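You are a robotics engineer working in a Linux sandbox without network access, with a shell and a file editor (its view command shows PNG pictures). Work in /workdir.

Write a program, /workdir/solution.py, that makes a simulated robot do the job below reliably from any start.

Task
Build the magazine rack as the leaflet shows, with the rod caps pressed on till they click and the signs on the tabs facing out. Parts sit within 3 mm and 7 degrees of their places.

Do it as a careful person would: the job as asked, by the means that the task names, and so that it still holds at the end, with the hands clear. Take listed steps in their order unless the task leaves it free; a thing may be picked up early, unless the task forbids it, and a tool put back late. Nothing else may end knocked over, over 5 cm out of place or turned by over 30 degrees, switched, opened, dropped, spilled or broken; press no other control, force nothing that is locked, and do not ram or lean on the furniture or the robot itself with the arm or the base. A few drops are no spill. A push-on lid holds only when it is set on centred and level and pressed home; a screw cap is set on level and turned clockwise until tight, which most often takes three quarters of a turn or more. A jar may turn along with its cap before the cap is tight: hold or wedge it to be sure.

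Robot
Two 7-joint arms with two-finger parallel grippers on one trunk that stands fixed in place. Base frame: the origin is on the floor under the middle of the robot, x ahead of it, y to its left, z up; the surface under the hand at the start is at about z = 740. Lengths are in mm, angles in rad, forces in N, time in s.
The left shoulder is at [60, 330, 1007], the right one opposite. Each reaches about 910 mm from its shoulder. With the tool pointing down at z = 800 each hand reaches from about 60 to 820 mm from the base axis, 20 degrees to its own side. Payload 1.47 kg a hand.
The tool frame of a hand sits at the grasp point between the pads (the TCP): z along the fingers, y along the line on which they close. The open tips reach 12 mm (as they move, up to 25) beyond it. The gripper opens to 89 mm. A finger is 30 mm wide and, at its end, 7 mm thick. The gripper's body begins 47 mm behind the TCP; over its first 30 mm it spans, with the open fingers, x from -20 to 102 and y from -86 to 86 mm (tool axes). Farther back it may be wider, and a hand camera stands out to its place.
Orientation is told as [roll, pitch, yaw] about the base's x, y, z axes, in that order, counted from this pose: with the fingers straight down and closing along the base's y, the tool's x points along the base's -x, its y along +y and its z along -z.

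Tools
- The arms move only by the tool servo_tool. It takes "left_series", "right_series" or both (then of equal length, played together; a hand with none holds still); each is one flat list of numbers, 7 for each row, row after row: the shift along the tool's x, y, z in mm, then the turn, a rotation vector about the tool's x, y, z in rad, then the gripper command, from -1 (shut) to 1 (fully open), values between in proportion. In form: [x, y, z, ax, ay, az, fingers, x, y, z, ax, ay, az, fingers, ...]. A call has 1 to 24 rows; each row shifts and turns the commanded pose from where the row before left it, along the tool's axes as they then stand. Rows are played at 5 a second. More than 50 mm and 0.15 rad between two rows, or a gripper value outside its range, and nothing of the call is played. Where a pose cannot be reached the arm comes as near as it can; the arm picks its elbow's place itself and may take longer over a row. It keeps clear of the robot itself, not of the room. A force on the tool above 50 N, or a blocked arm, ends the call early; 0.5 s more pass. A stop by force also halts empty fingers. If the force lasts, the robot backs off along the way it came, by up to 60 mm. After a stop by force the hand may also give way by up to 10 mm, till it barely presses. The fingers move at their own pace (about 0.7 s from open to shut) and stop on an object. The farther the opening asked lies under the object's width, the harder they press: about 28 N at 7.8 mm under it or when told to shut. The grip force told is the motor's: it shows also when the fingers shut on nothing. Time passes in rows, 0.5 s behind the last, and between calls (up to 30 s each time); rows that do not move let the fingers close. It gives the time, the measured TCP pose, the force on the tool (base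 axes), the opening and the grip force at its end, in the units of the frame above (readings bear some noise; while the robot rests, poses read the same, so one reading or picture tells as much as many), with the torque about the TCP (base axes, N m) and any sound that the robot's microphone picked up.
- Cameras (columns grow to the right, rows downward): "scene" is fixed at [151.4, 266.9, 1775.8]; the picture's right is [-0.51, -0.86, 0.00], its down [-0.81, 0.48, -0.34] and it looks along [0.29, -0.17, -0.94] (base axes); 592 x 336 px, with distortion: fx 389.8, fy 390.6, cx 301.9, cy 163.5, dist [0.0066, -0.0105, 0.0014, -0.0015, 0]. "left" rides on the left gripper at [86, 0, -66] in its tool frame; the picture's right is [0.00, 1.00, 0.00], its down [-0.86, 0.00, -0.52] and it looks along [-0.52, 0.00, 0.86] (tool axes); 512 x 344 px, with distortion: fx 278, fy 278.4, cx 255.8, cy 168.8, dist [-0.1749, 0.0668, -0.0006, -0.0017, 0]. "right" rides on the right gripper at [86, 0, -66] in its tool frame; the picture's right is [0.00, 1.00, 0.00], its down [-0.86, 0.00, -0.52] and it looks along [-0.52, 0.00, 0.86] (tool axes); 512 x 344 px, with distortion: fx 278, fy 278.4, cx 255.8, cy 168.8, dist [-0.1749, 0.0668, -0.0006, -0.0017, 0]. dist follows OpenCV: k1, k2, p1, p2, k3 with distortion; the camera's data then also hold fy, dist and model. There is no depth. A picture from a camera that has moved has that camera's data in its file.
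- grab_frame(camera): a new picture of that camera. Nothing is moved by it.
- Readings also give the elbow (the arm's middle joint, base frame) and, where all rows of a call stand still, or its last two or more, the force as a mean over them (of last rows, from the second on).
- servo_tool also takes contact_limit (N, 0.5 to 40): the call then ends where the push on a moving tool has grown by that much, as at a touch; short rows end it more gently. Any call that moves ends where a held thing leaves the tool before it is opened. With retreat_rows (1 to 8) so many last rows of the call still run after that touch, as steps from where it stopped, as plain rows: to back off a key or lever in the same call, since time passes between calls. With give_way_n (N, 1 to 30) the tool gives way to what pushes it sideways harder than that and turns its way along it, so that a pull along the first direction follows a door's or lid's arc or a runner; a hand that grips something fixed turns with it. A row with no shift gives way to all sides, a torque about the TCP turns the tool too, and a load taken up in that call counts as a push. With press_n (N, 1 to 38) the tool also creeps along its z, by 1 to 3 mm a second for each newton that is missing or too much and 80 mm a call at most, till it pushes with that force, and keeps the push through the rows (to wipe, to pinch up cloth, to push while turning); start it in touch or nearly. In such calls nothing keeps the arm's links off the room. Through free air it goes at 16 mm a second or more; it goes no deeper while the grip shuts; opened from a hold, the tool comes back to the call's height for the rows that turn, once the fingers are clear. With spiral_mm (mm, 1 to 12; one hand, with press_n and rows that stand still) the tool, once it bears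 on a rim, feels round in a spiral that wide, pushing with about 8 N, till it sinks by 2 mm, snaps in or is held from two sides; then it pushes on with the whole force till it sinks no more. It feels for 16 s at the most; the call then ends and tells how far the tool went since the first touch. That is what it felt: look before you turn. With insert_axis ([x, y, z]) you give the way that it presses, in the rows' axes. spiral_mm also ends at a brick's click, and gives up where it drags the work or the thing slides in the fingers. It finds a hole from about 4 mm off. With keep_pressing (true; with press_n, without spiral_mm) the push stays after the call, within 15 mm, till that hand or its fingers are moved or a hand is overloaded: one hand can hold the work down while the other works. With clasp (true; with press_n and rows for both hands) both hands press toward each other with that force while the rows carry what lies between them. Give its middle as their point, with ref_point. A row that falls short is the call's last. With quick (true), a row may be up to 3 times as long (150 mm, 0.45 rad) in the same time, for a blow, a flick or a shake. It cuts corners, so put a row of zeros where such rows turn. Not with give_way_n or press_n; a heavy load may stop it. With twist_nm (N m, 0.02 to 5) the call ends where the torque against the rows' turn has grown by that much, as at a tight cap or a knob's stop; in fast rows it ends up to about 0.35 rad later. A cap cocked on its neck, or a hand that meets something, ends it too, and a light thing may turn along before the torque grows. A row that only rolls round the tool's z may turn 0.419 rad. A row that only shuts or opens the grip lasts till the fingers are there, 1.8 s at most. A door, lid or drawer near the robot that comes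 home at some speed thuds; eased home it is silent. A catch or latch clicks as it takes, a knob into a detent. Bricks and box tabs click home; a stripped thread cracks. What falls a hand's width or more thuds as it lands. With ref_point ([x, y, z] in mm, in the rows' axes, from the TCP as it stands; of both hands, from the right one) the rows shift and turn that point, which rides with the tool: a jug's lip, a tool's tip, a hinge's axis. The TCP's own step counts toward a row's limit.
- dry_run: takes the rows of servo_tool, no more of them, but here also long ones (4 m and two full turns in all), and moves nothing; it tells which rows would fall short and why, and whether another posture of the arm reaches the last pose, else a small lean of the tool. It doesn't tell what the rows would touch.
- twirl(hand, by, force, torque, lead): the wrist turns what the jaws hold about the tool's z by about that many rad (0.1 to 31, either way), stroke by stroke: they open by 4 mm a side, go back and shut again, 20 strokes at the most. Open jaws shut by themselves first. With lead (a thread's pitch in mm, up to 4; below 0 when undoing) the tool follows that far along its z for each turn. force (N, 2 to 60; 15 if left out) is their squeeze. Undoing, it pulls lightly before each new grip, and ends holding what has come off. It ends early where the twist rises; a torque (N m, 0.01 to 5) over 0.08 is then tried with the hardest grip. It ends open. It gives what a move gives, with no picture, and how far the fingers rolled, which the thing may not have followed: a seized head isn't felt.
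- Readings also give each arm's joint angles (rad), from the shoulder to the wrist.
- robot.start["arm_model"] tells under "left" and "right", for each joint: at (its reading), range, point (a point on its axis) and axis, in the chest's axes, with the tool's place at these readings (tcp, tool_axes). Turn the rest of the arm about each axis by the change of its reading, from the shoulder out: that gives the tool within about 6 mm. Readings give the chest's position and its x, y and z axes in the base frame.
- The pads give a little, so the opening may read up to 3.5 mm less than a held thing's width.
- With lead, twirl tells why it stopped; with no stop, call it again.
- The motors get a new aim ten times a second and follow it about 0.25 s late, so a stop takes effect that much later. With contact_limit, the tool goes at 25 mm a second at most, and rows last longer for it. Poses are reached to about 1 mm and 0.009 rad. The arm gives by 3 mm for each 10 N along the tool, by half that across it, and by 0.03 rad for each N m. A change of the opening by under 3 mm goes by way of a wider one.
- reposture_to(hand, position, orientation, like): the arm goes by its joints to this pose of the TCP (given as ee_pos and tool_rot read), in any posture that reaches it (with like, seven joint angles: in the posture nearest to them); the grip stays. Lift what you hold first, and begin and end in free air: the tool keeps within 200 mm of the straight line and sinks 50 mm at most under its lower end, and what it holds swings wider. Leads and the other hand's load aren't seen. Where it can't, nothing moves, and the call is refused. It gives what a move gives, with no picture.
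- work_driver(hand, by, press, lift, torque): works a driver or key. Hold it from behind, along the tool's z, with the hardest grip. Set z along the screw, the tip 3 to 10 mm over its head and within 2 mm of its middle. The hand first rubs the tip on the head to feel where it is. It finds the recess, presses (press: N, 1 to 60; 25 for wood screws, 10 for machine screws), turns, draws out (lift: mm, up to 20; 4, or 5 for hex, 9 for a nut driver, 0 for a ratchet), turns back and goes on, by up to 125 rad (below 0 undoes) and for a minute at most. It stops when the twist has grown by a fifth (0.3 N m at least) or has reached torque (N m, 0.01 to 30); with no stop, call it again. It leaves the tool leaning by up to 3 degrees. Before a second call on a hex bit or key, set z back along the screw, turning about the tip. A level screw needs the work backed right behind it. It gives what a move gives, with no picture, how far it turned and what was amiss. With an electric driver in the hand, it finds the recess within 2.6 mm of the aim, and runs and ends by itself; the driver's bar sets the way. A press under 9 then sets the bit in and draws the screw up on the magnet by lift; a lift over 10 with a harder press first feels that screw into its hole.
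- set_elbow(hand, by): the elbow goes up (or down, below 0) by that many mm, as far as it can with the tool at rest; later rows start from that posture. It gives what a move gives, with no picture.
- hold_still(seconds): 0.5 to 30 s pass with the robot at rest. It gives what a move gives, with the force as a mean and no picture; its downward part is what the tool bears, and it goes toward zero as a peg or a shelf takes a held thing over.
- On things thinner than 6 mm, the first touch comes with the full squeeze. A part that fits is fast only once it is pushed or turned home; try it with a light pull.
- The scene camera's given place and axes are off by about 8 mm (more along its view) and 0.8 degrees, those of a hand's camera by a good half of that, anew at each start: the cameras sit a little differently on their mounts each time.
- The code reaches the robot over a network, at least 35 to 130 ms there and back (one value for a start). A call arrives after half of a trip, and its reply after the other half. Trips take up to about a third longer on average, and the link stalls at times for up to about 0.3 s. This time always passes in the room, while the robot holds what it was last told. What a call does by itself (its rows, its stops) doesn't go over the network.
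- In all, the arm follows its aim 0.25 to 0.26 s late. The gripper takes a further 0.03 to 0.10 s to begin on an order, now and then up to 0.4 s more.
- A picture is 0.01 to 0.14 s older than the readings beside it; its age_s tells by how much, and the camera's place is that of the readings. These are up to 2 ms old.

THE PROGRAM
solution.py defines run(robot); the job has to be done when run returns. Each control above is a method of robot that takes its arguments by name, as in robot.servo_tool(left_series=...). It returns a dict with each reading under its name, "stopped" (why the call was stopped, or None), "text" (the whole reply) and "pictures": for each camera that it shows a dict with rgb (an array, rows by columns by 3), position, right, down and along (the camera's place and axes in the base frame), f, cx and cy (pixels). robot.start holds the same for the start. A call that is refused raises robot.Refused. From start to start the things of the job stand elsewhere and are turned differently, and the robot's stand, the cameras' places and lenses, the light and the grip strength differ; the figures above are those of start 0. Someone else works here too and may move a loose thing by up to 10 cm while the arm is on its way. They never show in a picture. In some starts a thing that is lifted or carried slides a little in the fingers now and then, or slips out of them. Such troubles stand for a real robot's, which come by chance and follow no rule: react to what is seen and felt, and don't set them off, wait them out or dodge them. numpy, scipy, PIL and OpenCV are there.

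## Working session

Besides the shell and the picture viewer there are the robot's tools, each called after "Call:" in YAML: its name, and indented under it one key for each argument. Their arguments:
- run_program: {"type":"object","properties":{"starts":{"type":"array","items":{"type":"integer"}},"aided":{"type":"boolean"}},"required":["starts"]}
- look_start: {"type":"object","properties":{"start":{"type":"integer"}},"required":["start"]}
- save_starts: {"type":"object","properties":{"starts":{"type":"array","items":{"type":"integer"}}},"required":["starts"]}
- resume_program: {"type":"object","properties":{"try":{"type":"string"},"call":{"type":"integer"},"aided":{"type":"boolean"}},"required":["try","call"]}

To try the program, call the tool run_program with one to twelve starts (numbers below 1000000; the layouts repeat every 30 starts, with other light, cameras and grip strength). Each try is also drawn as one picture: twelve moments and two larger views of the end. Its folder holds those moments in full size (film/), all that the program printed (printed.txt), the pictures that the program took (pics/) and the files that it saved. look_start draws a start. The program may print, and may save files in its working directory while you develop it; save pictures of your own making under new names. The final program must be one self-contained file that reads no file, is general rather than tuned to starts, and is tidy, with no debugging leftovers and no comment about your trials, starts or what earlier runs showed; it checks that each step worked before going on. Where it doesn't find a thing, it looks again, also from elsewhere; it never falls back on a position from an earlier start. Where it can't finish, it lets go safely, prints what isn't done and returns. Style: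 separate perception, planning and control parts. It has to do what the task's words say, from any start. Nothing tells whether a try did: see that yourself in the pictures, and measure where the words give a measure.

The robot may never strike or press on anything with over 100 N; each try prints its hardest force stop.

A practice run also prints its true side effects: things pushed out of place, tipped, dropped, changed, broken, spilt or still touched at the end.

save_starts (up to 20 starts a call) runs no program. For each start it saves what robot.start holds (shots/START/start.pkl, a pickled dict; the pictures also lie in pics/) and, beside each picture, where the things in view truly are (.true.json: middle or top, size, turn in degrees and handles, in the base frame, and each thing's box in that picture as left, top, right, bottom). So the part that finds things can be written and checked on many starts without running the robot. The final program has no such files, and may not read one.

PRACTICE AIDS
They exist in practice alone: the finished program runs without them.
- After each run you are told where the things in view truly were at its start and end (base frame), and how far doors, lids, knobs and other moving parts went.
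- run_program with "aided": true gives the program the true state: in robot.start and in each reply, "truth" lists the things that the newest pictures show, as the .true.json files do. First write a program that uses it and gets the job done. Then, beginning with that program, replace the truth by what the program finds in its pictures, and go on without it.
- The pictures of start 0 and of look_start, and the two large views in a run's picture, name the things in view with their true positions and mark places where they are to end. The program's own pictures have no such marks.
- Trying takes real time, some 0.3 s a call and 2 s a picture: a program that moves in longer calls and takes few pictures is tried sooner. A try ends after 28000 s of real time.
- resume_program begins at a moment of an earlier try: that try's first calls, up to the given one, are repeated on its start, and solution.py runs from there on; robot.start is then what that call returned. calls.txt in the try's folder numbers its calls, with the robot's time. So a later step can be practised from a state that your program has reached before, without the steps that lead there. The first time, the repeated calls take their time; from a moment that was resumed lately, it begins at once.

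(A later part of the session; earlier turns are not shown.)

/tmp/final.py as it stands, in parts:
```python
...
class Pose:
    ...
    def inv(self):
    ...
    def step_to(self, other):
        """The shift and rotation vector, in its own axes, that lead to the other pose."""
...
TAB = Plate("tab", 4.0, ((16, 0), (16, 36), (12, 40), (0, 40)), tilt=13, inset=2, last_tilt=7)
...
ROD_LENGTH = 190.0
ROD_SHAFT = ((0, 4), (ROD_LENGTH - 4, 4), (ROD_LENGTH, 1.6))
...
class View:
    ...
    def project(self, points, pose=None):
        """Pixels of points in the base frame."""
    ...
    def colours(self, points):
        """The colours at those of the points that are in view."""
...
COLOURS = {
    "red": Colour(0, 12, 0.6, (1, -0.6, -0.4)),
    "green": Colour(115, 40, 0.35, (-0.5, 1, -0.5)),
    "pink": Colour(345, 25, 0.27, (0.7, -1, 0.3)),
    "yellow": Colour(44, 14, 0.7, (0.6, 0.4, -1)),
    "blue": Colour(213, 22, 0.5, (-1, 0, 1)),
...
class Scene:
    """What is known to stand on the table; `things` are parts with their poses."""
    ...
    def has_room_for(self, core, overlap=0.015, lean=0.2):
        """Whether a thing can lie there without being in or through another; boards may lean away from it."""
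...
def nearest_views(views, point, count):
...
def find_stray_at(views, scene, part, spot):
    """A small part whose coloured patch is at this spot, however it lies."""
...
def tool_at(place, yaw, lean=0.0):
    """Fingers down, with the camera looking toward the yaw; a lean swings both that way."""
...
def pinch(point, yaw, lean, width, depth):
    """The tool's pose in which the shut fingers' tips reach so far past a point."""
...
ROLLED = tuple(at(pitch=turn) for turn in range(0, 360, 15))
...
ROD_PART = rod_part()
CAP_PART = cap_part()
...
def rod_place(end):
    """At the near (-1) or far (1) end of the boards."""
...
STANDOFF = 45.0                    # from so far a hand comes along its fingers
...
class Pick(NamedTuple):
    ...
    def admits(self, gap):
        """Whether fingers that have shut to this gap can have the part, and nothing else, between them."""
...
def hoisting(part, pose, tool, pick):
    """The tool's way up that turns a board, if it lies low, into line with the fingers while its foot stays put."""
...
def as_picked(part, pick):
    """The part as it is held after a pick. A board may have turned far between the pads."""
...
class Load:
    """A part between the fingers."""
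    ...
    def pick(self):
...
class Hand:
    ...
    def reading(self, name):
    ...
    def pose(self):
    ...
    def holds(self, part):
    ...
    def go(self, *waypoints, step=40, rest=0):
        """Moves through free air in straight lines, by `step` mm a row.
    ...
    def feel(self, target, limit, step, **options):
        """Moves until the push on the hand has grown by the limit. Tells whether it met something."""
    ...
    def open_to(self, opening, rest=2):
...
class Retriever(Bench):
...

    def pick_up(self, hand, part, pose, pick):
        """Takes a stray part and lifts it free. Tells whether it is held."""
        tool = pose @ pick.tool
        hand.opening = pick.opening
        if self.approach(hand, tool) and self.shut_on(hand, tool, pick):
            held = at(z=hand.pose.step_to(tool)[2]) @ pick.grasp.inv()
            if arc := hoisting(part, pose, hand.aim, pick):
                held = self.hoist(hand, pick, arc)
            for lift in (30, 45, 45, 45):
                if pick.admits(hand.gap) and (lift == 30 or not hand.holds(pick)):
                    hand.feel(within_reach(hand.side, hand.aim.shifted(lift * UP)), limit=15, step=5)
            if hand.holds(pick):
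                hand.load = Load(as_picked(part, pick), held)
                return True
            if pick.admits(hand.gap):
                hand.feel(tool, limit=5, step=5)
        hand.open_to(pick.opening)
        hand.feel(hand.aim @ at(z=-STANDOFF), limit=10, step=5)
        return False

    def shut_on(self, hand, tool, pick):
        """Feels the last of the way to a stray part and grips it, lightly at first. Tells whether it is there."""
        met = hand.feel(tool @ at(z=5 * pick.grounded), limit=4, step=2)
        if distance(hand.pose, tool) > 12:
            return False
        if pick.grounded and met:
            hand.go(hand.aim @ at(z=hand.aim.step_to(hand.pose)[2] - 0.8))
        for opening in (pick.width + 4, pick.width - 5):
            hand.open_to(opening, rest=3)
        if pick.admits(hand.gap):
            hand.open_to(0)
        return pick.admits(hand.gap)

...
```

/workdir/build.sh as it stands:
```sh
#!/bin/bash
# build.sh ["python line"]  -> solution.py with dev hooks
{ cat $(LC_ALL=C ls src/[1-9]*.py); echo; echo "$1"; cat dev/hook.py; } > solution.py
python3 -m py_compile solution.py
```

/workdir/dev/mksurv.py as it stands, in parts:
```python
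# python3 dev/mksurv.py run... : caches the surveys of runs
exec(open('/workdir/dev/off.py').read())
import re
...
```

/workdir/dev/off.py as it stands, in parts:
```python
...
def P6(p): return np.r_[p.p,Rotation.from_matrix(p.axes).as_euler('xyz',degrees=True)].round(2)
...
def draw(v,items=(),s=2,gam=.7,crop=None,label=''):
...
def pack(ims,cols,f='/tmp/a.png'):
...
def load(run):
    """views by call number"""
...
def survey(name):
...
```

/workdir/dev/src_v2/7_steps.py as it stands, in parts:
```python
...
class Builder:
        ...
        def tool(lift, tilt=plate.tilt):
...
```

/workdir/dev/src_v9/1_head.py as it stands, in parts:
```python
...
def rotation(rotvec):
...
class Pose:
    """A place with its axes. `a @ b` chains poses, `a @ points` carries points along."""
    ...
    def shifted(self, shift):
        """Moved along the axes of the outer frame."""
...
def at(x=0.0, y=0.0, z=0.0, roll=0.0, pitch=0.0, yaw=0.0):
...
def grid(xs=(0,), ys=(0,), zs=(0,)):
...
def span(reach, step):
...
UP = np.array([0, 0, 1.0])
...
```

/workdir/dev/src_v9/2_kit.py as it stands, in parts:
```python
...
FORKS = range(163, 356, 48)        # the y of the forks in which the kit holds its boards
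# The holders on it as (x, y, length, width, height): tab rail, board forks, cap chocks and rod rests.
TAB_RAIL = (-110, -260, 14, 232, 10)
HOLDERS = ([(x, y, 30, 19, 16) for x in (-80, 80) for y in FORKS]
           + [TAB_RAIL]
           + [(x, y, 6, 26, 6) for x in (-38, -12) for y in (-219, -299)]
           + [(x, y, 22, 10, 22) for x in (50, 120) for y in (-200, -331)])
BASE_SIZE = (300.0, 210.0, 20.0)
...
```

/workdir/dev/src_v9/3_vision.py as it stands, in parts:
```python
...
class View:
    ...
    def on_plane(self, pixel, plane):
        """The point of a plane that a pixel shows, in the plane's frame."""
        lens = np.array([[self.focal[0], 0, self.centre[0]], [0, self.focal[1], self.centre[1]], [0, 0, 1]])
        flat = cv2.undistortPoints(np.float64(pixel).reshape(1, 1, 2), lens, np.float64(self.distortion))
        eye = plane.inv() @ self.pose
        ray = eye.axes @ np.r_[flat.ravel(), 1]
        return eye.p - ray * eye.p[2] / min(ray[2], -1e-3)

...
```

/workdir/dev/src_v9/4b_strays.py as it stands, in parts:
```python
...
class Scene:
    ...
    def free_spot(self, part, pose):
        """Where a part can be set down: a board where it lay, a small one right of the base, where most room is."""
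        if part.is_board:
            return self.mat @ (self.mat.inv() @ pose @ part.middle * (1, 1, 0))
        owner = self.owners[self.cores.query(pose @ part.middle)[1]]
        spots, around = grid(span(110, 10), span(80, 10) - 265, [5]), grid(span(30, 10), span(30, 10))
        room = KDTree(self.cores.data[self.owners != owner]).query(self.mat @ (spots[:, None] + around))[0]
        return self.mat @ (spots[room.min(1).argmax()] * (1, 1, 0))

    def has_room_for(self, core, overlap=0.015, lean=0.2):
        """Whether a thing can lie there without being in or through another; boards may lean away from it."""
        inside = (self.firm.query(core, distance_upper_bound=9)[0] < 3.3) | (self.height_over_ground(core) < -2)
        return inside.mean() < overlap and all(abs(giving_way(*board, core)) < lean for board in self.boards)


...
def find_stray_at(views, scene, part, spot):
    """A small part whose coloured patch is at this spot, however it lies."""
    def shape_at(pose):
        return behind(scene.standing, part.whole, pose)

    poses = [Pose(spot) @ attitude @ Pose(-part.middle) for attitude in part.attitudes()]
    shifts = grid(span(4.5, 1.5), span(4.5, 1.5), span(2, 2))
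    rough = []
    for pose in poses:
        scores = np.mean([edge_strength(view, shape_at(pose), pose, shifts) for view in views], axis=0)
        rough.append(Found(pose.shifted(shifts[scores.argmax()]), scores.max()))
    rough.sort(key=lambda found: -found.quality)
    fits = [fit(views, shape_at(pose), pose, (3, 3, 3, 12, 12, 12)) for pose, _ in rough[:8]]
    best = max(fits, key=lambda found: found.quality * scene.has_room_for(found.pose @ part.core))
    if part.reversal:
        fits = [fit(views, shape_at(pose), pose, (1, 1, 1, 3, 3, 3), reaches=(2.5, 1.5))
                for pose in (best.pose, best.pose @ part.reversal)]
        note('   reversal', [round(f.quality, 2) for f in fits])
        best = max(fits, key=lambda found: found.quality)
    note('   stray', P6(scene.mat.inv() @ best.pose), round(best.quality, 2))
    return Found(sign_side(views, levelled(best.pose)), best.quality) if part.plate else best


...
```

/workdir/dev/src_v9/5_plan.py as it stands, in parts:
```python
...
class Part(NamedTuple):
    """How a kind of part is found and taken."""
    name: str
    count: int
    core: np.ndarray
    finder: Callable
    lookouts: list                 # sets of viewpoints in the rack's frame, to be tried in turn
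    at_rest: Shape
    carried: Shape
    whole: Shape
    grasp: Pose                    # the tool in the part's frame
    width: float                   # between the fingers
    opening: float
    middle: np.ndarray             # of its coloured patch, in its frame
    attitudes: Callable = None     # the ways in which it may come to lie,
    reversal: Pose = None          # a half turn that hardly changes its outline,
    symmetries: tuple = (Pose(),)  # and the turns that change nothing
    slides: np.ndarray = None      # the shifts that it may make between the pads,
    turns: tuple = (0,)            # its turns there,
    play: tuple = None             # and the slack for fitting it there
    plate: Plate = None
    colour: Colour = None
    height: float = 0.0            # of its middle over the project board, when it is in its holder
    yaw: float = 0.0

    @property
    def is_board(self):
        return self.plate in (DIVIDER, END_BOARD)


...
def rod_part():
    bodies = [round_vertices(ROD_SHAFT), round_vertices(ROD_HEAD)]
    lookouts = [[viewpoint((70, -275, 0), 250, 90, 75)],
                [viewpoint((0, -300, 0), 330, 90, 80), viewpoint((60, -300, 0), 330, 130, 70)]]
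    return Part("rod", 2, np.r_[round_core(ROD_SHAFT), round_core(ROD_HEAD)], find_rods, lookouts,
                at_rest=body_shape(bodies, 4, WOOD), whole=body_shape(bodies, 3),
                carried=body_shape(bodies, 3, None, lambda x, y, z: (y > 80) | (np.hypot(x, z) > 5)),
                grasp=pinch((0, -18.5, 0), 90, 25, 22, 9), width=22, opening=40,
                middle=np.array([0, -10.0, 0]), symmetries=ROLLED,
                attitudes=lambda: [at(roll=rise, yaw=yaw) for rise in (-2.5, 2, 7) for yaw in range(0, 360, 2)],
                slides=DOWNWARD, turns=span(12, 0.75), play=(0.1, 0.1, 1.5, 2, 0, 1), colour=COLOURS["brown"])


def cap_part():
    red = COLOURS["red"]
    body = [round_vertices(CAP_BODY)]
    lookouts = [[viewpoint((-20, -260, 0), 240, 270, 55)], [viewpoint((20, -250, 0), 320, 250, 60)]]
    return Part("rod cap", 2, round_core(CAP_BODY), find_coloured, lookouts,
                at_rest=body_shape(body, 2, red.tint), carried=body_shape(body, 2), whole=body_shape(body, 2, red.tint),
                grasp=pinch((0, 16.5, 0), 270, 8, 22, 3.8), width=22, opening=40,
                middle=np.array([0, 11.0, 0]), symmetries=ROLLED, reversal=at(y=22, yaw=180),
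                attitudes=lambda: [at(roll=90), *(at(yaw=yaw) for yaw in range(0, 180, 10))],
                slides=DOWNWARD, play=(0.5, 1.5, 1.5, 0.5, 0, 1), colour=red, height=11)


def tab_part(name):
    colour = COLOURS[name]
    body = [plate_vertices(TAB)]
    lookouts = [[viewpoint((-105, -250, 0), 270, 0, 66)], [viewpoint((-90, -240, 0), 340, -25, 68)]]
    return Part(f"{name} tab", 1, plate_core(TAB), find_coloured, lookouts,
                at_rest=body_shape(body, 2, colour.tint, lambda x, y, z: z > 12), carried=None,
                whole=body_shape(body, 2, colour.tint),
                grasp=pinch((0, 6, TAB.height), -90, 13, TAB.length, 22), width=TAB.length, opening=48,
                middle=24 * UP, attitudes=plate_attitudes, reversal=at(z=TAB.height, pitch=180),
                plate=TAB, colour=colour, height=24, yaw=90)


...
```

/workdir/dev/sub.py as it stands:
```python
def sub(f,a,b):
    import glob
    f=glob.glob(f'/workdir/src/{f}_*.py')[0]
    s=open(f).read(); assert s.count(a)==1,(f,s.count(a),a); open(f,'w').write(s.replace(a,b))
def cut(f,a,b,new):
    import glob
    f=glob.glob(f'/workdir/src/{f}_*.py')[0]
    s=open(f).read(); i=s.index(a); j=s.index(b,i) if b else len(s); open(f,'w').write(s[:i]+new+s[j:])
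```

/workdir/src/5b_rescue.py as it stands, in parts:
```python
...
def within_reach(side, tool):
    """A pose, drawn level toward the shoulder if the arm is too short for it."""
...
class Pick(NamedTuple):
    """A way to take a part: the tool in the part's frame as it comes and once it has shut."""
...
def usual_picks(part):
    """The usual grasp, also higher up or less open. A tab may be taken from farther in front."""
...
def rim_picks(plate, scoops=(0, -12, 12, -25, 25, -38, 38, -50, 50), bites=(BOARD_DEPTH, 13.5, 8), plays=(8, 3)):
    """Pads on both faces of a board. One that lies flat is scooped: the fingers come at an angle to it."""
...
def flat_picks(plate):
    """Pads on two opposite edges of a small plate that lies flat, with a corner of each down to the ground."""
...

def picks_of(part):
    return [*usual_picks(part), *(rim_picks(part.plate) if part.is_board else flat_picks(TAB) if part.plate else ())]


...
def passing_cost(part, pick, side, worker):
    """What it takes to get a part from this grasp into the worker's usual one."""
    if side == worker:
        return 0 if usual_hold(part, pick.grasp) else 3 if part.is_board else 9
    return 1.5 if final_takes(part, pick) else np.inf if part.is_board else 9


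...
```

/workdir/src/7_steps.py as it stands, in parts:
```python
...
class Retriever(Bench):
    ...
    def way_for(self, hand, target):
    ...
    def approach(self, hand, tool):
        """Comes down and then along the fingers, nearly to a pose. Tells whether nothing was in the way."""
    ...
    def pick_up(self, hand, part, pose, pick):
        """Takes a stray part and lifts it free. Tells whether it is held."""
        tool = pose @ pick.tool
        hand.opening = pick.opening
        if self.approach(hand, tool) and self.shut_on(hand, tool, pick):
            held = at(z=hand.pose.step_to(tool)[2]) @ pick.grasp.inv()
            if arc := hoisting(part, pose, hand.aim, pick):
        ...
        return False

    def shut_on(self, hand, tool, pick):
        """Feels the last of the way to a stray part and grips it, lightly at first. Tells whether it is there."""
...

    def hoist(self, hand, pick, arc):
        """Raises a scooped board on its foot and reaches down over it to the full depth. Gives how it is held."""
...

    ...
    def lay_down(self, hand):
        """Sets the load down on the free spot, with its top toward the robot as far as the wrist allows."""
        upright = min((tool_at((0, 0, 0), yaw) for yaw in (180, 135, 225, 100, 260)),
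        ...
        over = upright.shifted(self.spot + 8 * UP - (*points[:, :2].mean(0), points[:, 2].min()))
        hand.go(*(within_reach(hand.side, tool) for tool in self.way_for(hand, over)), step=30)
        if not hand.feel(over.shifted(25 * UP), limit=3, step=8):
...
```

View /workdir/runs/051_start12/film.png

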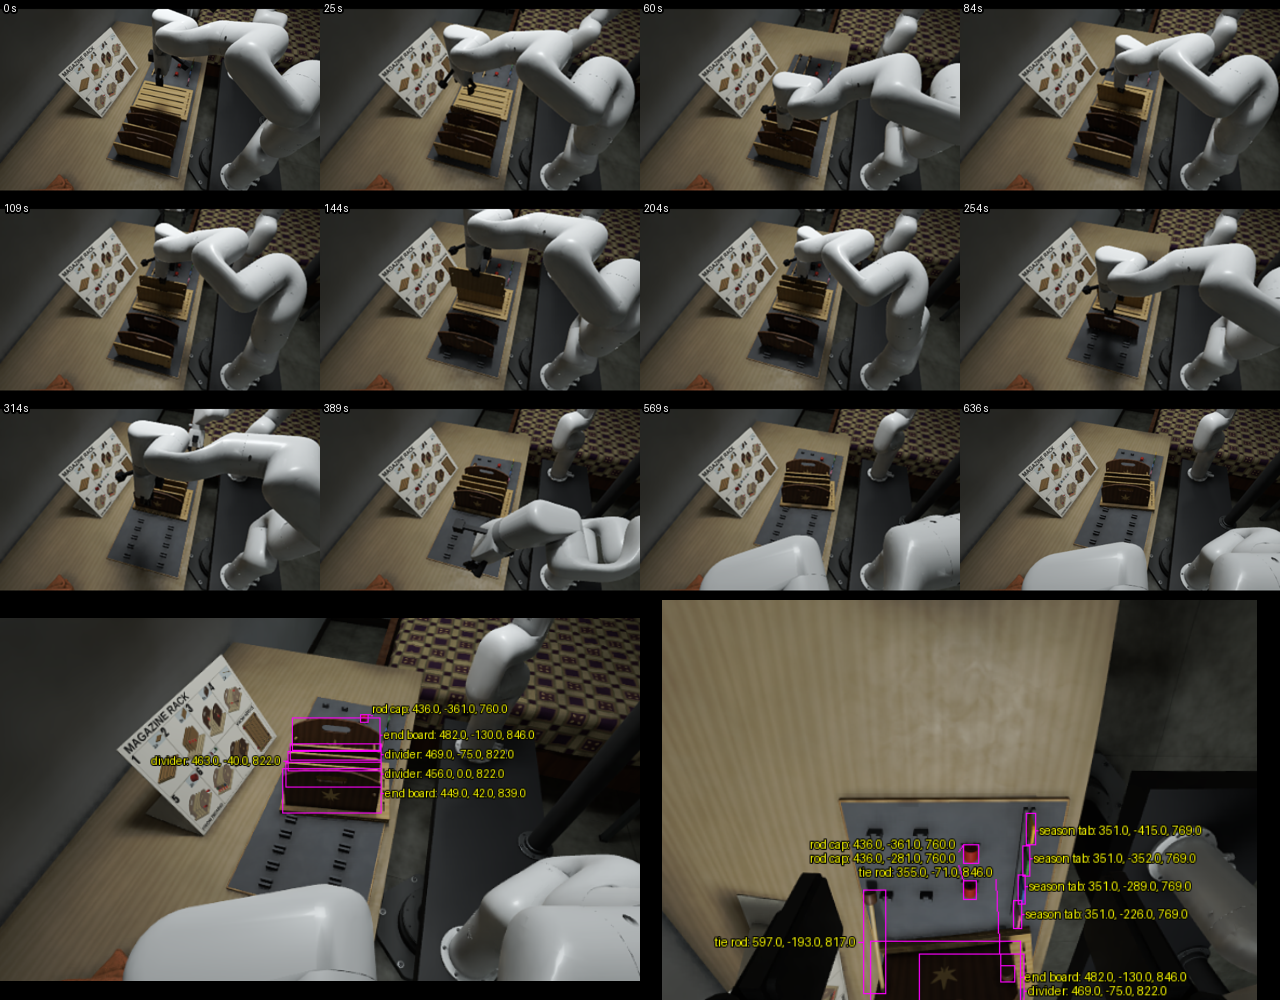

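```bash
cd /workdir && sed -n 307,327p runs/051_start12/trace.txt | cut -c1-230; grep "^\[3[012]" runs/051_start12/notes.txt | cut -c1-200
```

```text
307 servo  t473.8 r n2 [586.2, -248.4, 797.5] [  4.8 -33.2  81.5] F[-1.9, -0.1, -0.5] T[0.03, -0.08, 0.21] g22.5 e1234
308 servo {'contact_limit': 15} t475.6 r n6 [585.7, -248.8, 828.4] [  4.8 -33.3  81.7] F[-1.7, -0.7, -0.3] T[-0.03, -0.02, 0.31] g22.5 e1245
309 servo  t479.0 r n14 [464.7, -388.3, 1053.1] [-0.2 -0.6 89.7] F[-0.6, 5.9, -8.0] T[0.09, -0.04, -0.11] g22.5 e1301
310 servo  t481.6 l n10 [467.4, 237.6, 1059.9] [  -0.1   -0.1 -179.9] F[-0.5, 0.2, -0.3] T[0.02, -0.02, 0.02] g89.0 e1305
311 servo  t484.6 r n12 [590.1, -312.0, 856.4] [ -0.4 -24.6  89.9] F[0.6, -4.6, -0.2] T[-0.11, -0.04, -0.09] g21.1 e1258
312 grab_ {'camera': 'right'}
313 servo  t486.1 r n3 [590.1, -310.2, 857.9] [  0.1 -24.8  89.9] F[0.5, -5.2, 1.8] T[-0.15, -0.02, 0.03] g21.1 e1258
314 grab_ {'camera': 'right'}
315 servo  t487.6 r n3 [590.1, -309.4, 857.8] [  0.1 -24.8  89.9] F[1.0, -7.4, 1.3] T[-0.11, -0.01, 0.04] g21.1 e1256
316 grab_ {'camera': 'right'}
317 servo  t489.1 r n3 [590.3, -308.3, 857.3] [ -0.1 -25.   89.9] F[1.0, -8.1, 1.3] T[-0.14, -0.02, 0.01] g21.1 e1256
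318 grab_ {'camera': 'right'}
319 servo  t490.3 r n1 [589.0, -307.5, 861.0] [ -0.1 -28.9  89.2] F[0.2, -6.1, 0.2] T[-0.12, 0.02, -0.09] g21.1 e1257
320 servo  t491.1 r n1 [589.3, -303.4, 860.0] [ -0.1 -29.   89.1] F[1.0, -8.5, 0.1] T[-0.11, -0.01, -0.14] g21.1 e1257
321 servo  t491.9 r n1 [588.7, -296.6, 860.6] [ -0.1 -29.   89.1] F[0.5, -6.2, 0.5] T[-0.12, 0.01, -0.12] g21.1 e1256
322 servo {'contact_limit': 6} t495.1 r n12 [590.4, -243.3, 863.5] [ -0.3 -29.   89.2] F[1.0, -2.3, 0.7] T[-0.04, -0.15, -0.1] g14.1 e1258 stopped in row 12 (right hand): the force on the tool changed by as much as was asked; the 
323 servo  t496.5 r n2 [589.5, -242.5, 862.8] [ -0.4 -28.9  89.2] F[0.2, 0.1, -0.6] T[0.0, -0.03, 0.0] g39.5 e1259
324 servo  t497.5 r n2 [589.5, -242.5, 862.7] [ -0.4 -28.9  89.2] F[0.1, 0.0, -0.3] T[0.0, 0.02, -0.04] g39.5 e1259
325 servo  t498.3 l n1 [467.1, 238.2, 1060.0] [   0.    -0.1 -180. ] F[0.6, 0.1, 0.6] T[-0.01, 0.01, 0.0] g89.0 e1306
326 servo  t500.1 r n6 [588.5, -242.8, 972.2] [ -0.4 -28.9  89.1] F[0.5, 0.5, -0.1] T[0.01, 0.0, 0.04] g39.5 e1281
327 servo  t503.9 r n16 [452.0, -599.6, 1083.1] [-0.1 -0.1 89.9] F[0.2, 0.4, -0.1] T[-0.03, 0.02, -0.03] g39.5 e1300
[32] cand [464.92 172.99 749.15   0.02   0.01   0.05] 0.96
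[32] cand [464.66 269.01 749.08   0.02   0.01   0.02] 0.97
[32] cand [464.73 364.99 748.78   0.02   0.01  -0.01] 0.92
[32] cand [400.06 202.33 749.85   0.02   0.01   0.01] 0.26
[304] pick in False [-0.5  -0.48  1.3  -0.1   0.08  0.05] [0.4, 0.3, -0.2]
[307] pick shut 22.5 [-1.9, -0.1, -0.5]
[308] pick lifted 30 False 22.5 [-1.7, -0.7, -0.3] [-0.03, -0.02, 0.31]
[312]    carried [ 0.05 -0.    1.12  3.23  0.06 -2.07] 0.27 [ 0.02 -0.36 -8.18 -3.85 -0.07 -1.15] 0.14
[312] held [ 0.05 -0.    1.12  3.23  0.06 -2.07] 0.27
[314]    carried [ 0.11  0.    1.93 -2.1  -0.01 -0.64] 0.13 [-0.01 -0.35 -8.3  -4.08 -0.08 -1.22] 0.14
[314] held [ 0.11  0.    1.93 -2.1  -0.01 -0.64] 0.13
[316]    carried [ 0.11  0.    2.4   1.76  0.02 -1.5 ] 0.16 [ 0.   -0.36 -8.41 -4.34 -0.08 -1.2 ] 0.14
[316] held [ 0.11  0.    2.4   1.76  0.02 -1.5 ] 0.16
[318]    carried [ 0.11  0.    1.76 -1.94 -0.01 -0.76] 0.14 [-0.27 -0.19 -4.94 -3.98  0.05  0.81] 0.48
[318] held [-0.27 -0.19 -4.94 -3.98  0.05  0.81] 0.48
[324] Looking again, since the rod has left the fingers
```

```bash
cd /workdir && python3 -W ignore dev/mksurv.py 051_start2 051_start6 051_start8 051_start12 051_start14; grep "^\[227\]\|^\[284\]" runs/051_start14/notes.txt | grep -v fork | cut -c1-120 | head -8; sed -n '/^def best_fits/,/^def find_coloured/p' src/4_things.py; cat > /tmp/v.py <<'E'
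exec(open('/workdir/dev/off.py').read())
note=lambda *a:0
ims=[]
for name,pt in (('051_start2_231',(-54,-250,10)),('051_start6_241',(-34,-200,10)),('051_start8_304',(-26,-251,10)),('051_start12_294',(123,-232,30)),('051_start14_227',(-60,-210,10)),('051_start14_347',(-100,-210,10))):
    vs,mat,rack,built,step=survey(name)
    v=nearest_views(vs,mat@np.array(pt,float),2)[0]; c=v.project(mat@np.array(pt,float)).astype(int); im=draw(v,s=2,gam=.6)
    x,y=np.clip(2*c,(250,230),(774,458)); im=im[y-230:y+230,x-250:x+250].copy(); cv2.putText(im,name,(2,14),0,.5,(0,255,255)); ims.append(im)
pack(ims,3)
E
python3 -W ignore /tmp/v.py
```

```text
051_start2_231 near rod 11
051_start6_241 near rod 11
051_start8_304 near cap 11
051_start12_294 far rod 11; 051_start12_363 far rod 11; 051_start12_400 far rod 11
051_start14_227 near rod 11; 051_start14_284 near rod 11; 051_start14_347 near rod 11
[227] survey base [0.01 0.01 0.03] 0.99
[227] cand [ 535.81 -239.98  767.04    0.15    0.02    0.11] 0.89
[227] cand [ 361.31 -184.71  761.01   -2.02    0.1     3.96] 0.82
[227] cand [ 249.2  -203.84  763.85   -3.69    0.06    0.98] 0.26
[227] cand [ 390.12 -120.52  761.52    0.7     0.02   -0.08] 0.83
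[227] cand [ 390.06 -201.09  761.28    0.21    0.02    0.12] 0.88
[227] cand [296.19 -69.73 760.58   0.73   0.06  -5.56] 0.35
[227] cand [ 305.06 -180.32  748.94   -0.54    0.02   88.29] 0.84
def best_fits(views, shape, candidates, slack):
    fits = [fit(views, shape, candidate.pose, slack) for candidate in candidates]
    for f in fits: note('cand', P6(f.pose), round(f.quality, 2))
    return sorted((found for found in fits if found.quality > GOOD_FIT), key=lambda found: -found.quality)


def find_boards(views, mat, part):
    """Boards that stand on the project board, left of the base."""
    near = BASE_SIZE[1] / 2 + 10
    shifts = grid(span(96, 8), np.arange(near, near + 350))
    candidates = distinct(search(views, part.at_rest, [mat], shifts), (300, 15, 9), 4)
    return best_fits(views, part.at_rest, candidates, (3, 2, 1, 0, 0, 1))


def find_rods(views, mat, part):
    """Rods that lie on their rests, right of the base."""
    shifts = grid(span(170, 2), span(90, 3) - BASE_SIZE[1] / 2 - ROD_LENGTH - 70, [ROD_REST])
    candidates = distinct(search(views, part.at_rest, [mat], shifts), (15, 300, 9), 3)
    return best_fits(views, part.at_rest, candidates, (2, 3, 1, 0.5, 0, 1))


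def find_coloured(views, mat, part):
```

View /tmp/a.png

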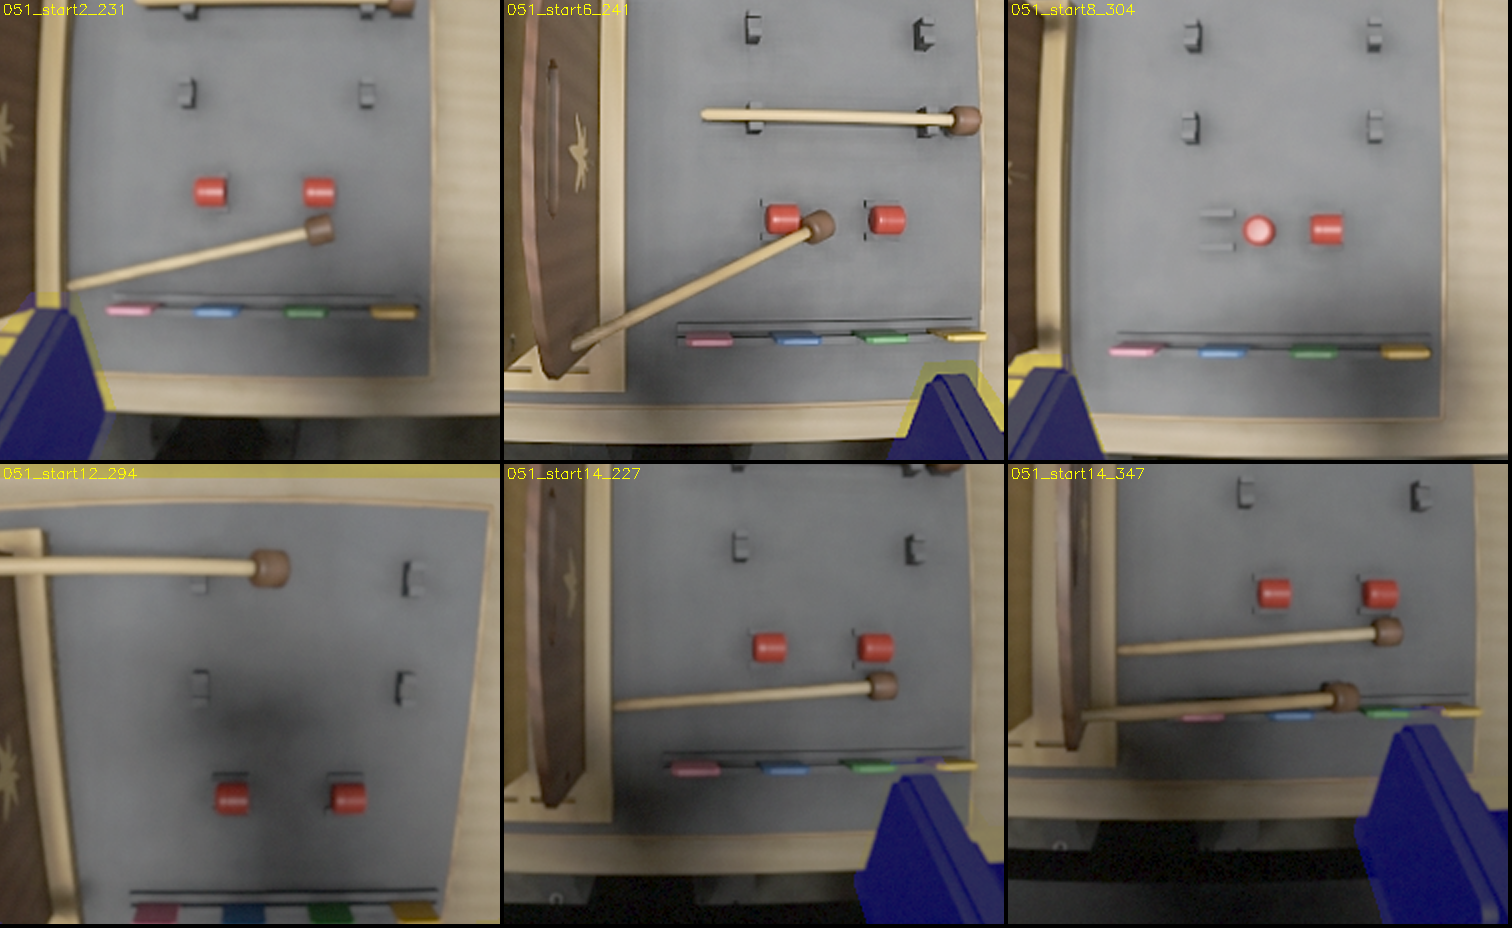

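```bash
cd /workdir && cat > /tmp/e.py <<'E'
exec(open('/workdir/dev/off.py').read())
from multiprocessing import Pool
def one(name):
    global note
    out=[]; note=lambda *a: out.append(a[1]) if 'reversal' in a[0] else 0
    vs,mat,rack,built,step=survey(name)
    if any(p is CAP_PART for p,_ in built): return []
    sc=Scene(mat,rack,[(p,rack@q) for p,q in built]); R=[]
    for y in (-219,-299):
        spot=mat@(-25,y,11); near=nearest_views(vs,spot,5)
        f=find_stray_at(near,sc,CAP_PART,spot); P=mat.inv()@f.pose
        R.append((name,round(P.axes[1,1],2),round(f.quality,2),out[-1],[np.round(v.colours(mat@np.array([(-25,y-11,11),(-25,y-11,18),(-25,y+11,11),(-25,y+11,17)]))[:,0]).tolist() for v in vs[7:8]]))
    return R
names=[os.path.basename(f)[:-3] for f in sorted(glob.glob('dev/surv/*.pk'))]
names=list({n.rsplit('_',1)[0].split('_')[1]:n for n in names if not n.startswith('051_start12')}.values())
for R in Pool(2).imap(one,names):
    for r in R: print(r[:4])
vs,mat,rack,built,step=survey('051_start2_231'); ims=[]
for v in vs[4:]:
    c=v.project(mat@np.array((-25,-259,11.))).astype(int); im=draw(v,s=4,gam=.6); x,y=np.clip(4*c,(200,80),(1848,1296)); ims.append(im[y-80:y+80,x-200:x+200])
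pack(ims,3)
E
python3 -W ignore /tmp/e.py | sed 's/np.float64//g' | paste - - | cut -c1-150
```

```text
('031_start10_157', (1.0), (0.9), [(0.9), (0.89)])	('031_start10_157', (0.06), (0.86), [(0.82), (0.86)])
('031_start1_74', (0.99), (0.93), [(0.93), (0.88)])	('031_start1_74', (0.99), (0.86), [(0.86), (0.82)])
('051_start2_231', (0.99), (0.86), [(0.86), (0.83)])	('051_start2_231', (0.99), (0.91), [(0.91), (0.86)])
('047_start4_85', (0.99), (0.84), [(0.84), (0.78)])	('047_start4_85', (0.99), (0.87), [(0.87), (0.79)])
('051_start6_241', (-1.0), (0.79), [(0.79), (0.79)])	('051_start6_241', (0.99), (0.9), [(0.9), (0.81)])
('031_start7_72', (0.99), (0.91), [(0.91), (0.86)])	('031_start7_72', (1.0), (0.8), [(0.8), (0.79)])
('035_start29_792', (0.99), (0.84), [(0.84), (0.82)])	('035_start29_792', (0.99), (0.91), [(0.91), (0.85)])
('035_start5_80', (1.0), (0.84), [(0.84), (0.83)])	('035_start5_80', (0.99), (0.87), [(0.87), (0.81)])
('036_start41_317', (0.99), (0.86), [(0.86), (0.81)])	('036_start41_317', (0.99), (0.91), [(0.91), (0.85)])
('044_start43_83', (0.99), (0.87), [(0.87), (0.83)])	('044_start43_83', (0.99), (0.88), [(0.88), (0.8)])
('047_start20_82', (0.99), (0.86), [(0.86), (0.8)])	('047_start20_82', (0.99), (0.9), [(0.9), (0.83)])
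('051_start14_347', (0.99), (0.83), [(0.83), (0.81)])	('051_start14_347', (0.99), (0.92), [(0.92), (0.84)])
('051_start8_304', (-0.94), (0.0), [(0.0), (0.0)])	('051_start8_304', (0.99), (0.89), [(0.89), (0.82)])
```

View /tmp/a.png

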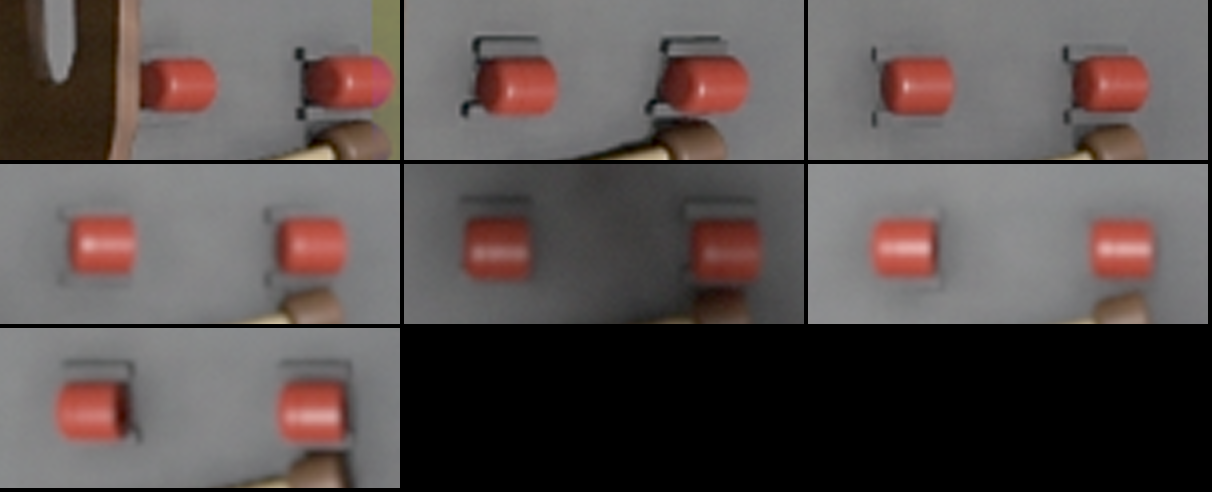

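```bash
cd /workdir && cat > /tmp/ed.py <<'E'
exec(open('dev/sub.py').read())
sub('5','''    yaw: float = 0.0

    @property
    def is_board''','''    yaw: float = 0.0
    spots: np.ndarray = None       # where on the project board it may be set down

    @property
    def is_board''')
sub('5','''for rise in (-2.5, 2, 7) for yaw in range(0, 360, 2)],''','''for rise in range(-2, 25, 5) for yaw in range(0, 360, 3)],''')
sub('5','''play=(0.1, 0.1, 1.5, 2, 0, 1), colour=COLOURS["brown"])''','''play=(0.1, 0.1, 1.5, 2, 0, 1), colour=COLOURS["brown"],
                spots=grid(ROD_LANES, [-265]))''')
sub('5','''colour=red, height=11)''','''colour=red, height=11,
                spots=grid([0], (215, 260)))''')
sub('5','''colour=colour, height=24, yaw=90)''','''colour=colour, height=24, yaw=90, spots=grid(span(110, 10), span(80, 10) - 265))''')
sub('2','''TAB_RAIL = (-110, -260, 14, 232, 10)
''','''TAB_RAIL = (-110, -260, 14, 232, 10)
''')
sub('2','''# The holders on it as''','''ROD_LANES = (50, 120)              # and the x of its rests for the rods
# The holders on it as''')
sub('2','''for x in (50, 120) for y in (-200, -331)''','''for x in ROD_LANES for y in (-200, -331)''')
cut('4b','''        """Where a part can be set down: a board where it lay''','''    def has_room_for''','''        """Where a part can be set down: a board where it lay, a small one where most room is."""
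        if part.is_board:
            return self.mat @ (self.mat.inv() @ pose @ part.middle * (1, 1, 0))
        owner = self.owners[self.cores.query(pose @ part.middle)[1]]
        around = part.spots[:, None] + grid(span(30, 10), span(30, 10), [5])
        room = KDTree(self.cores.data[self.owners != owner]).query(self.mat @ around)[0]
        return self.mat @ part.spots[room.min(1).argmax()]

''')
sub('4b','found.quality * scene.has_room_for(found.pose @ part.core))','found.quality + 0.2 * scene.has_room_for(found.pose @ part.core))')
sub('5b','''def picks_of(part):
    return [*usual_picks(part), *(rim_picks(part.plate) if part.is_board else flat_picks(TAB) if part.plate else ())]
''','''def round_picks(part):
    """A rod by its shaft; a cap from any side or from either end."""
    if part is ROD_PART:
        width = 2 * ROD_SHAFT[0][1]
        grasps = [pinch((0, y, 0), 90, lean, width, 4) for y in (45, 70, 95, 120) for lean in (0, 25)]
    else:
        width, end = part.width, part.middle[1]
        grasps = [*(pinch(part.middle, yaw, 0, width, 4) for yaw in (0, 90, 180)),
                  *(at(y=end, roll=roll) @ pinch(end * UP, 0, 0, width, 12) for roll in (90, -90))]
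    return [Pick(turn @ grasp, turn @ grasp, width, width + play, 2 / play)
            for turn, grasp, play in product(ROLLED, grasps, (16, 8))]


def picks_of(part):
    others = rim_picks(part.plate) if part.is_board else flat_picks(TAB) if part.plate else round_picks(part)
    return [*usual_picks(part), *others]


def drawing_out(rack, rod, tool):
    """The tool's way that levels a rod about the first board's hole, if it has got there, and draws it out."""
    local = rack.inv() @ rod
    outside = (rod_place(1).p[1] - local.p[1]) / max(local.axes[1, 1], 0.01)
    pivot = rod @ (0, min(outside, ROD_LENGTH), 0)
    if min(np.linalg.norm(pivot - rack @ rod_place(end).p) for end in (-1, 1)) > 20:
        return []
    level = Pose(pivot, rotation(np.cross(rod.axes[:, 1], rack.axes[:, 1]))) @ tool.shifted(-pivot)
    return [level, level.shifted((outside - ROD_LENGTH - 30) * rack.axes[:, 1])]


def setting_down(part, held, mat):
    """The tool's attitude in which a load is let go.

    A plate has its top toward the robot as far as the wrist allows, a cap comes to lie on its side,
    and a rod is in line with its rests.
    """
    if part.plate:
        return min((tool_at((0, 0, 0), yaw) for yaw in (180, 135, 225, 100, 260)),
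                   key=lambda tool: round((tool @ held).axes[0, 2], 1))
    if part.name == CAP_PART.name:
        return min((tool_at((0, 0, 0), 270, lean) for lean in (0, 30, 58)),
                   key=lambda tool: round(abs((tool @ held).axes[2, 1]), 1))
    return min((Pose(axes=(mat @ turn @ held.inv()).axes) for turn in ROLLED), key=lambda tool: tool.axes[2, 2])
''')
sub('5b','else np.inf if part.is_board else 9','else 9 if part.plate is TAB else np.inf')
cut('7','''        """Sets the load down on the free spot, with''','''        hand.go(*(within_reach(hand.side, tool) for tool in self.way_for(hand, over)), step=30)''','''        """Sets the load down on the free spot."""
        attitude = setting_down(hand.load.part, hand.load.held, self.mat)
        points = attitude @ hand.load.held @ hand.load.part.core
        low, high = points.min(0), points.max(0)
        over = attitude.shifted(self.spot + 8 * UP - (*(low + high)[:2] / 2, low[2]))
''')
sub('7','''        if self.approach(hand, tool) and self.shut_on(hand, tool, pick):
''','''        if self.approach(hand, tool) and self.shut_on(hand, tool, pick) and self.draw_out(hand, part, pose):
''')
sub('7','''    def hoist(self, hand, pick, arc):''','''    def draw_out(self, hand, part, pose):
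        """Takes a rod back out of the holes that it has got into. Tells whether the part is free of them."""
        way = drawing_out(self.rack, pose, hand.aim) if part is ROD_PART else []
        note('draw out', [P6(hand.aim.inv() @ tool) for tool in way])
        return not any(hand.feel(tool, limit=6, step=4, give_way_n=1) for tool in way)

    def hoist(self, hand, pick, arc):''')
E
python3 /tmp/ed.py; grep -n "held = at(z=hand.pose.step_to(tool)" src/7_steps.py; grep -n "^def grid" -A4 src/1_head.py;  python3 -W ignore dev/ts.py -p '051*' | cut -c1-170
```

```text
298:            held = at(z=hand.pose.step_to(tool)[2]) @ pick.grasp.inv()
97:def grid(xs=(0,), ys=(0,), zs=(0,)):
98-    return np.stack(np.meshgrid(xs, ys, zs, indexing="ij"), -1).reshape(-1, 3).astype(float)
99-
100-
101-def filled(low, high, step):
051_start12_294 far rod 41s lack 0 rod[123, -232, 41, 20, -7, -3]
     -1.0 right grasp [ -0. -25.  14.  -0. -25.  90.] open 40 axis [ 0.12  0.71 -0.7 ] at [ 121. -261.   46.] 0.2s
     -1.0 right grasp [  4. -25.  14.  16. -24.  83.] open 40 axis [-0.12  0.71 -0.7 ] at [ 124. -261.   46.] 0.2s
     -1.0 right grasp [ -4. -25.  14. -16. -24.  97.] open 40 axis [ 0.35  0.68 -0.64] at [ 117. -260.   45.] 0.4s
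     -1.0 right grasp [  7. -25.  13.  32. -21.  77.] open 40 axis [-0.34  0.69 -0.64] at [ 128. -260.   45.] 0.4s
051_start12_363 far rod 41s lack 0 rod[137, -280, 34, 24, -12, -2]
     0.1 right grasp [ 5. 45. 20. 15.  0. 90.] open 24 axis [-0.05  0.4  -0.92] at [ 136. -247.   72.] 2.1s
     0.1 right grasp [ 5. 95. 20. 15.  0. 90.] open 24 axis [-0.05  0.4  -0.92] at [ 133. -202.   92.] 2.1s
     0.1 right grasp [ 0. 45. 21.  0.  0. 90.] open 24 axis [ 0.21  0.4  -0.89] at [ 130. -247.   71.] 2.1s
     0.1 right grasp [10. 45. 18. 30.  0. 90.] open 24 axis [-0.31  0.36 -0.88] at [ 141. -247.   71.] 2.1s
051_start12_400 far rod 38s lack 0 rod[137, -280, 34, 24, 1, 4]
     0.1 right grasp [ 0. 45. 21.  0.  0. 90.] open 24 axis [-0.04  0.4  -0.91] at [ 136. -247.   72.] 1.6s
     0.1 right grasp [ 0. 95. 21.  0.  0. 90.] open 24 axis [-0.04  0.4  -0.91] at [ 133. -202.   92.] 1.6s
     0.1 right grasp [ 5. 45. 20. 15.  0. 90.] open 24 axis [-0.29  0.37 -0.88] at [ 141. -247.   71.] 1.6s
     0.1 right grasp [ -5.  45.  20. -15.   0.  90.] open 24 axis [ 0.22  0.41 -0.89] at [ 130. -247.   71.] 1.6s
051_start14_227 near rod 2s lack 0 
051_start14_284 near rod 2s lack 0 
051_start14_347 near rod 40s lack 0 rod[-100, -257, 29, 22, 11, 4]
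     0.1 right grasp [ 0. 70. 21.  0.  0. 90.] open 24 axis [-0.2   0.35 -0.91] at [ -96. -199.   74.] 3.4s
     0.1 right grasp [ -5.  70.  20. -15.   0.  90.] open 24 axis [ 0.06  0.36 -0.93] at [-101. -200.   74.] 3.4s
     0.1 right grasp [  0. 120.  21.   0.   0.  90.] open 24 axis [-0.2   0.35 -0.91] at [ -96. -153.   92.] 3.4s
     0.1 right grasp [ -5. 120.  20. -15.   0.  90.] open 24 axis [ 0.06  0.36 -0.93] at [-101. -153.   92.] 3.4s
051_start2_231 near rod 41s lack 0 rod[-54, -290, 13, -2, -9, 13]
     0.1 right grasp [ 5. 45. 20. 15.  0. 90.] open 24 axis [-0.09 -0.06 -0.99] at [ -63. -245.   32.] 2.1s
     0.1 right grasp [ 5. 95. 20. 15.  0. 90.] open 24 axis [-0.09 -0.06 -0.99] at [ -74. -197.   30.] 2.1s
     0.1 right grasp [ 0. 45. 21.  0.  0. 90.] open 24 axis [ 0.16 -0.   -0.99] at [ -68. -246.   32.] 2.1s
     0.1 right grasp [ 0. 95. 21.  0.  0. 90.] open 24 axis [ 0.16 -0.   -0.99] at [ -79. -198.   30.] 2.1s
051_start6_241 near rod 41s lack 0 rod[-34, -237, 19, 24, -1, 23]
     0.1 right grasp [ 0. 45. 21.  0.  0. 90.] open 24 axis [-0.15  0.38 -0.91] at [ -47. -207.   57.] 3.9s
     0.1 right grasp [ 0. 95. 21.  0.  0. 90.] open 24 axis [-0.15  0.38 -0.91] at [ -66. -165.   77.] 3.9s
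     0.1 right grasp [ 5. 45. 20. 15.  0. 90.] open 24 axis [-0.38  0.26 -0.89] at [ -43. -204.   56.] 3.9s
     0.1 right grasp [ 5. 95. 20. 15.  0. 90.] open 24 axis [-0.38  0.26 -0.89] at [ -61. -162.   76.] 3.9s
051_start8_304 near cap 3s lack 0 rod[-25, -251, 21, -89, -2, -173]
     0.1 left grasp [  0. -13.   0.  90.  60.   0.] open 38 axis [-0.03 -0.03 -1.  ] at [ -25. -251.   34.] 1.5s
     0.1 left grasp [  0. -13.   0.  90.  75.   0.] open 38 axis [-0.03 -0.03 -1.  ] at [ -25. -251.   34.] 1.5s
     0.1 left grasp [  0. -13.   0.  90.  45.  -0.] open 38 axis [-0.03 -0.03 -1.  ] at [ -25. -251.   34.] 1.5s
     0.1 left grasp [  0. -13.   0.  90.  90.   0.] open 38 axis [-0.03 -0.03 -1.  ] at [ -25. -251.   34.] 1.5s
```

```bash
cd /workdir && cat > /tmp/ed.py <<'E'
exec(open('dev/sub.py').read())
cut('7','''    def pick_up(self, hand, part, pose, pick):''','''    def shut_on(self''','''    def pick_up(self, hand, part, pose, pick):
        """Takes a stray part and lifts it free. Tells whether it is held."""
        tool = pose @ pick.tool
        hand.opening = pick.opening
        if self.approach(hand, tool) and self.shut_on(hand, tool, pick):
            held = at(z=hand.pose.step_to(tool)[2]) @ pick.grasp.inv()
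            if arc := hoisting(part, pose, hand.aim, pick):
                held = self.hoist(hand, pick, arc)
            if (part is not ROD_PART or self.draw_out(hand, pose)) and self.lift_free(hand, pick, tool):
                hand.load = Load(as_picked(part, pick), held)
                return True
        hand.open_to(pick.opening)
        hand.feel(hand.aim @ at(z=-STANDOFF), limit=10, step=5)
        return False

    def lift_free(self, hand, pick, tool):
        """Lifts a part until it lies flat between the pads, and tells so, or else sets it back."""
        for lift in (30, 45, 45, 45):
            if pick.admits(hand.gap) and (lift == 30 or not hand.holds(pick)):
                stopped = hand.feel(within_reach(hand.side, hand.aim.shifted(lift * UP)), limit=15, step=5)
                note('pick lifted', round(lift), stopped, hand.gap, hand.reading('wrist_force'), hand.reading('torque'))
        if pick.admits(hand.gap) and not hand.holds(pick):
            hand.feel(tool, limit=5, step=5)
            return False
        return hand.holds(pick)

''')
sub('7','''    def draw_out(self, hand, part, pose):
        """Takes a rod back out of the holes that it has got into. Tells whether the part is free of them."""
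        way = drawing_out(self.rack, pose, hand.aim) if part is ROD_PART else []
''','''    def draw_out(self, hand, rod):
        """Takes a rod back out of any holes that it has got into. Tells whether it is free of them."""
        way = drawing_out(self.rack, rod, hand.aim)
''')
E
python3 /tmp/ed.py; python3 dev/final.py /tmp/final.py; ./build.sh "import warnings; warnings.filterwarnings('ignore','Gimbal'); ONLY=('base','divider','end board','rod','cap'); DROP=dict(parts=('rod',),p=0.4,rows=(2,22),seed=1)"
```

```text
used once: [] | leftovers: [] 2594 lines
```

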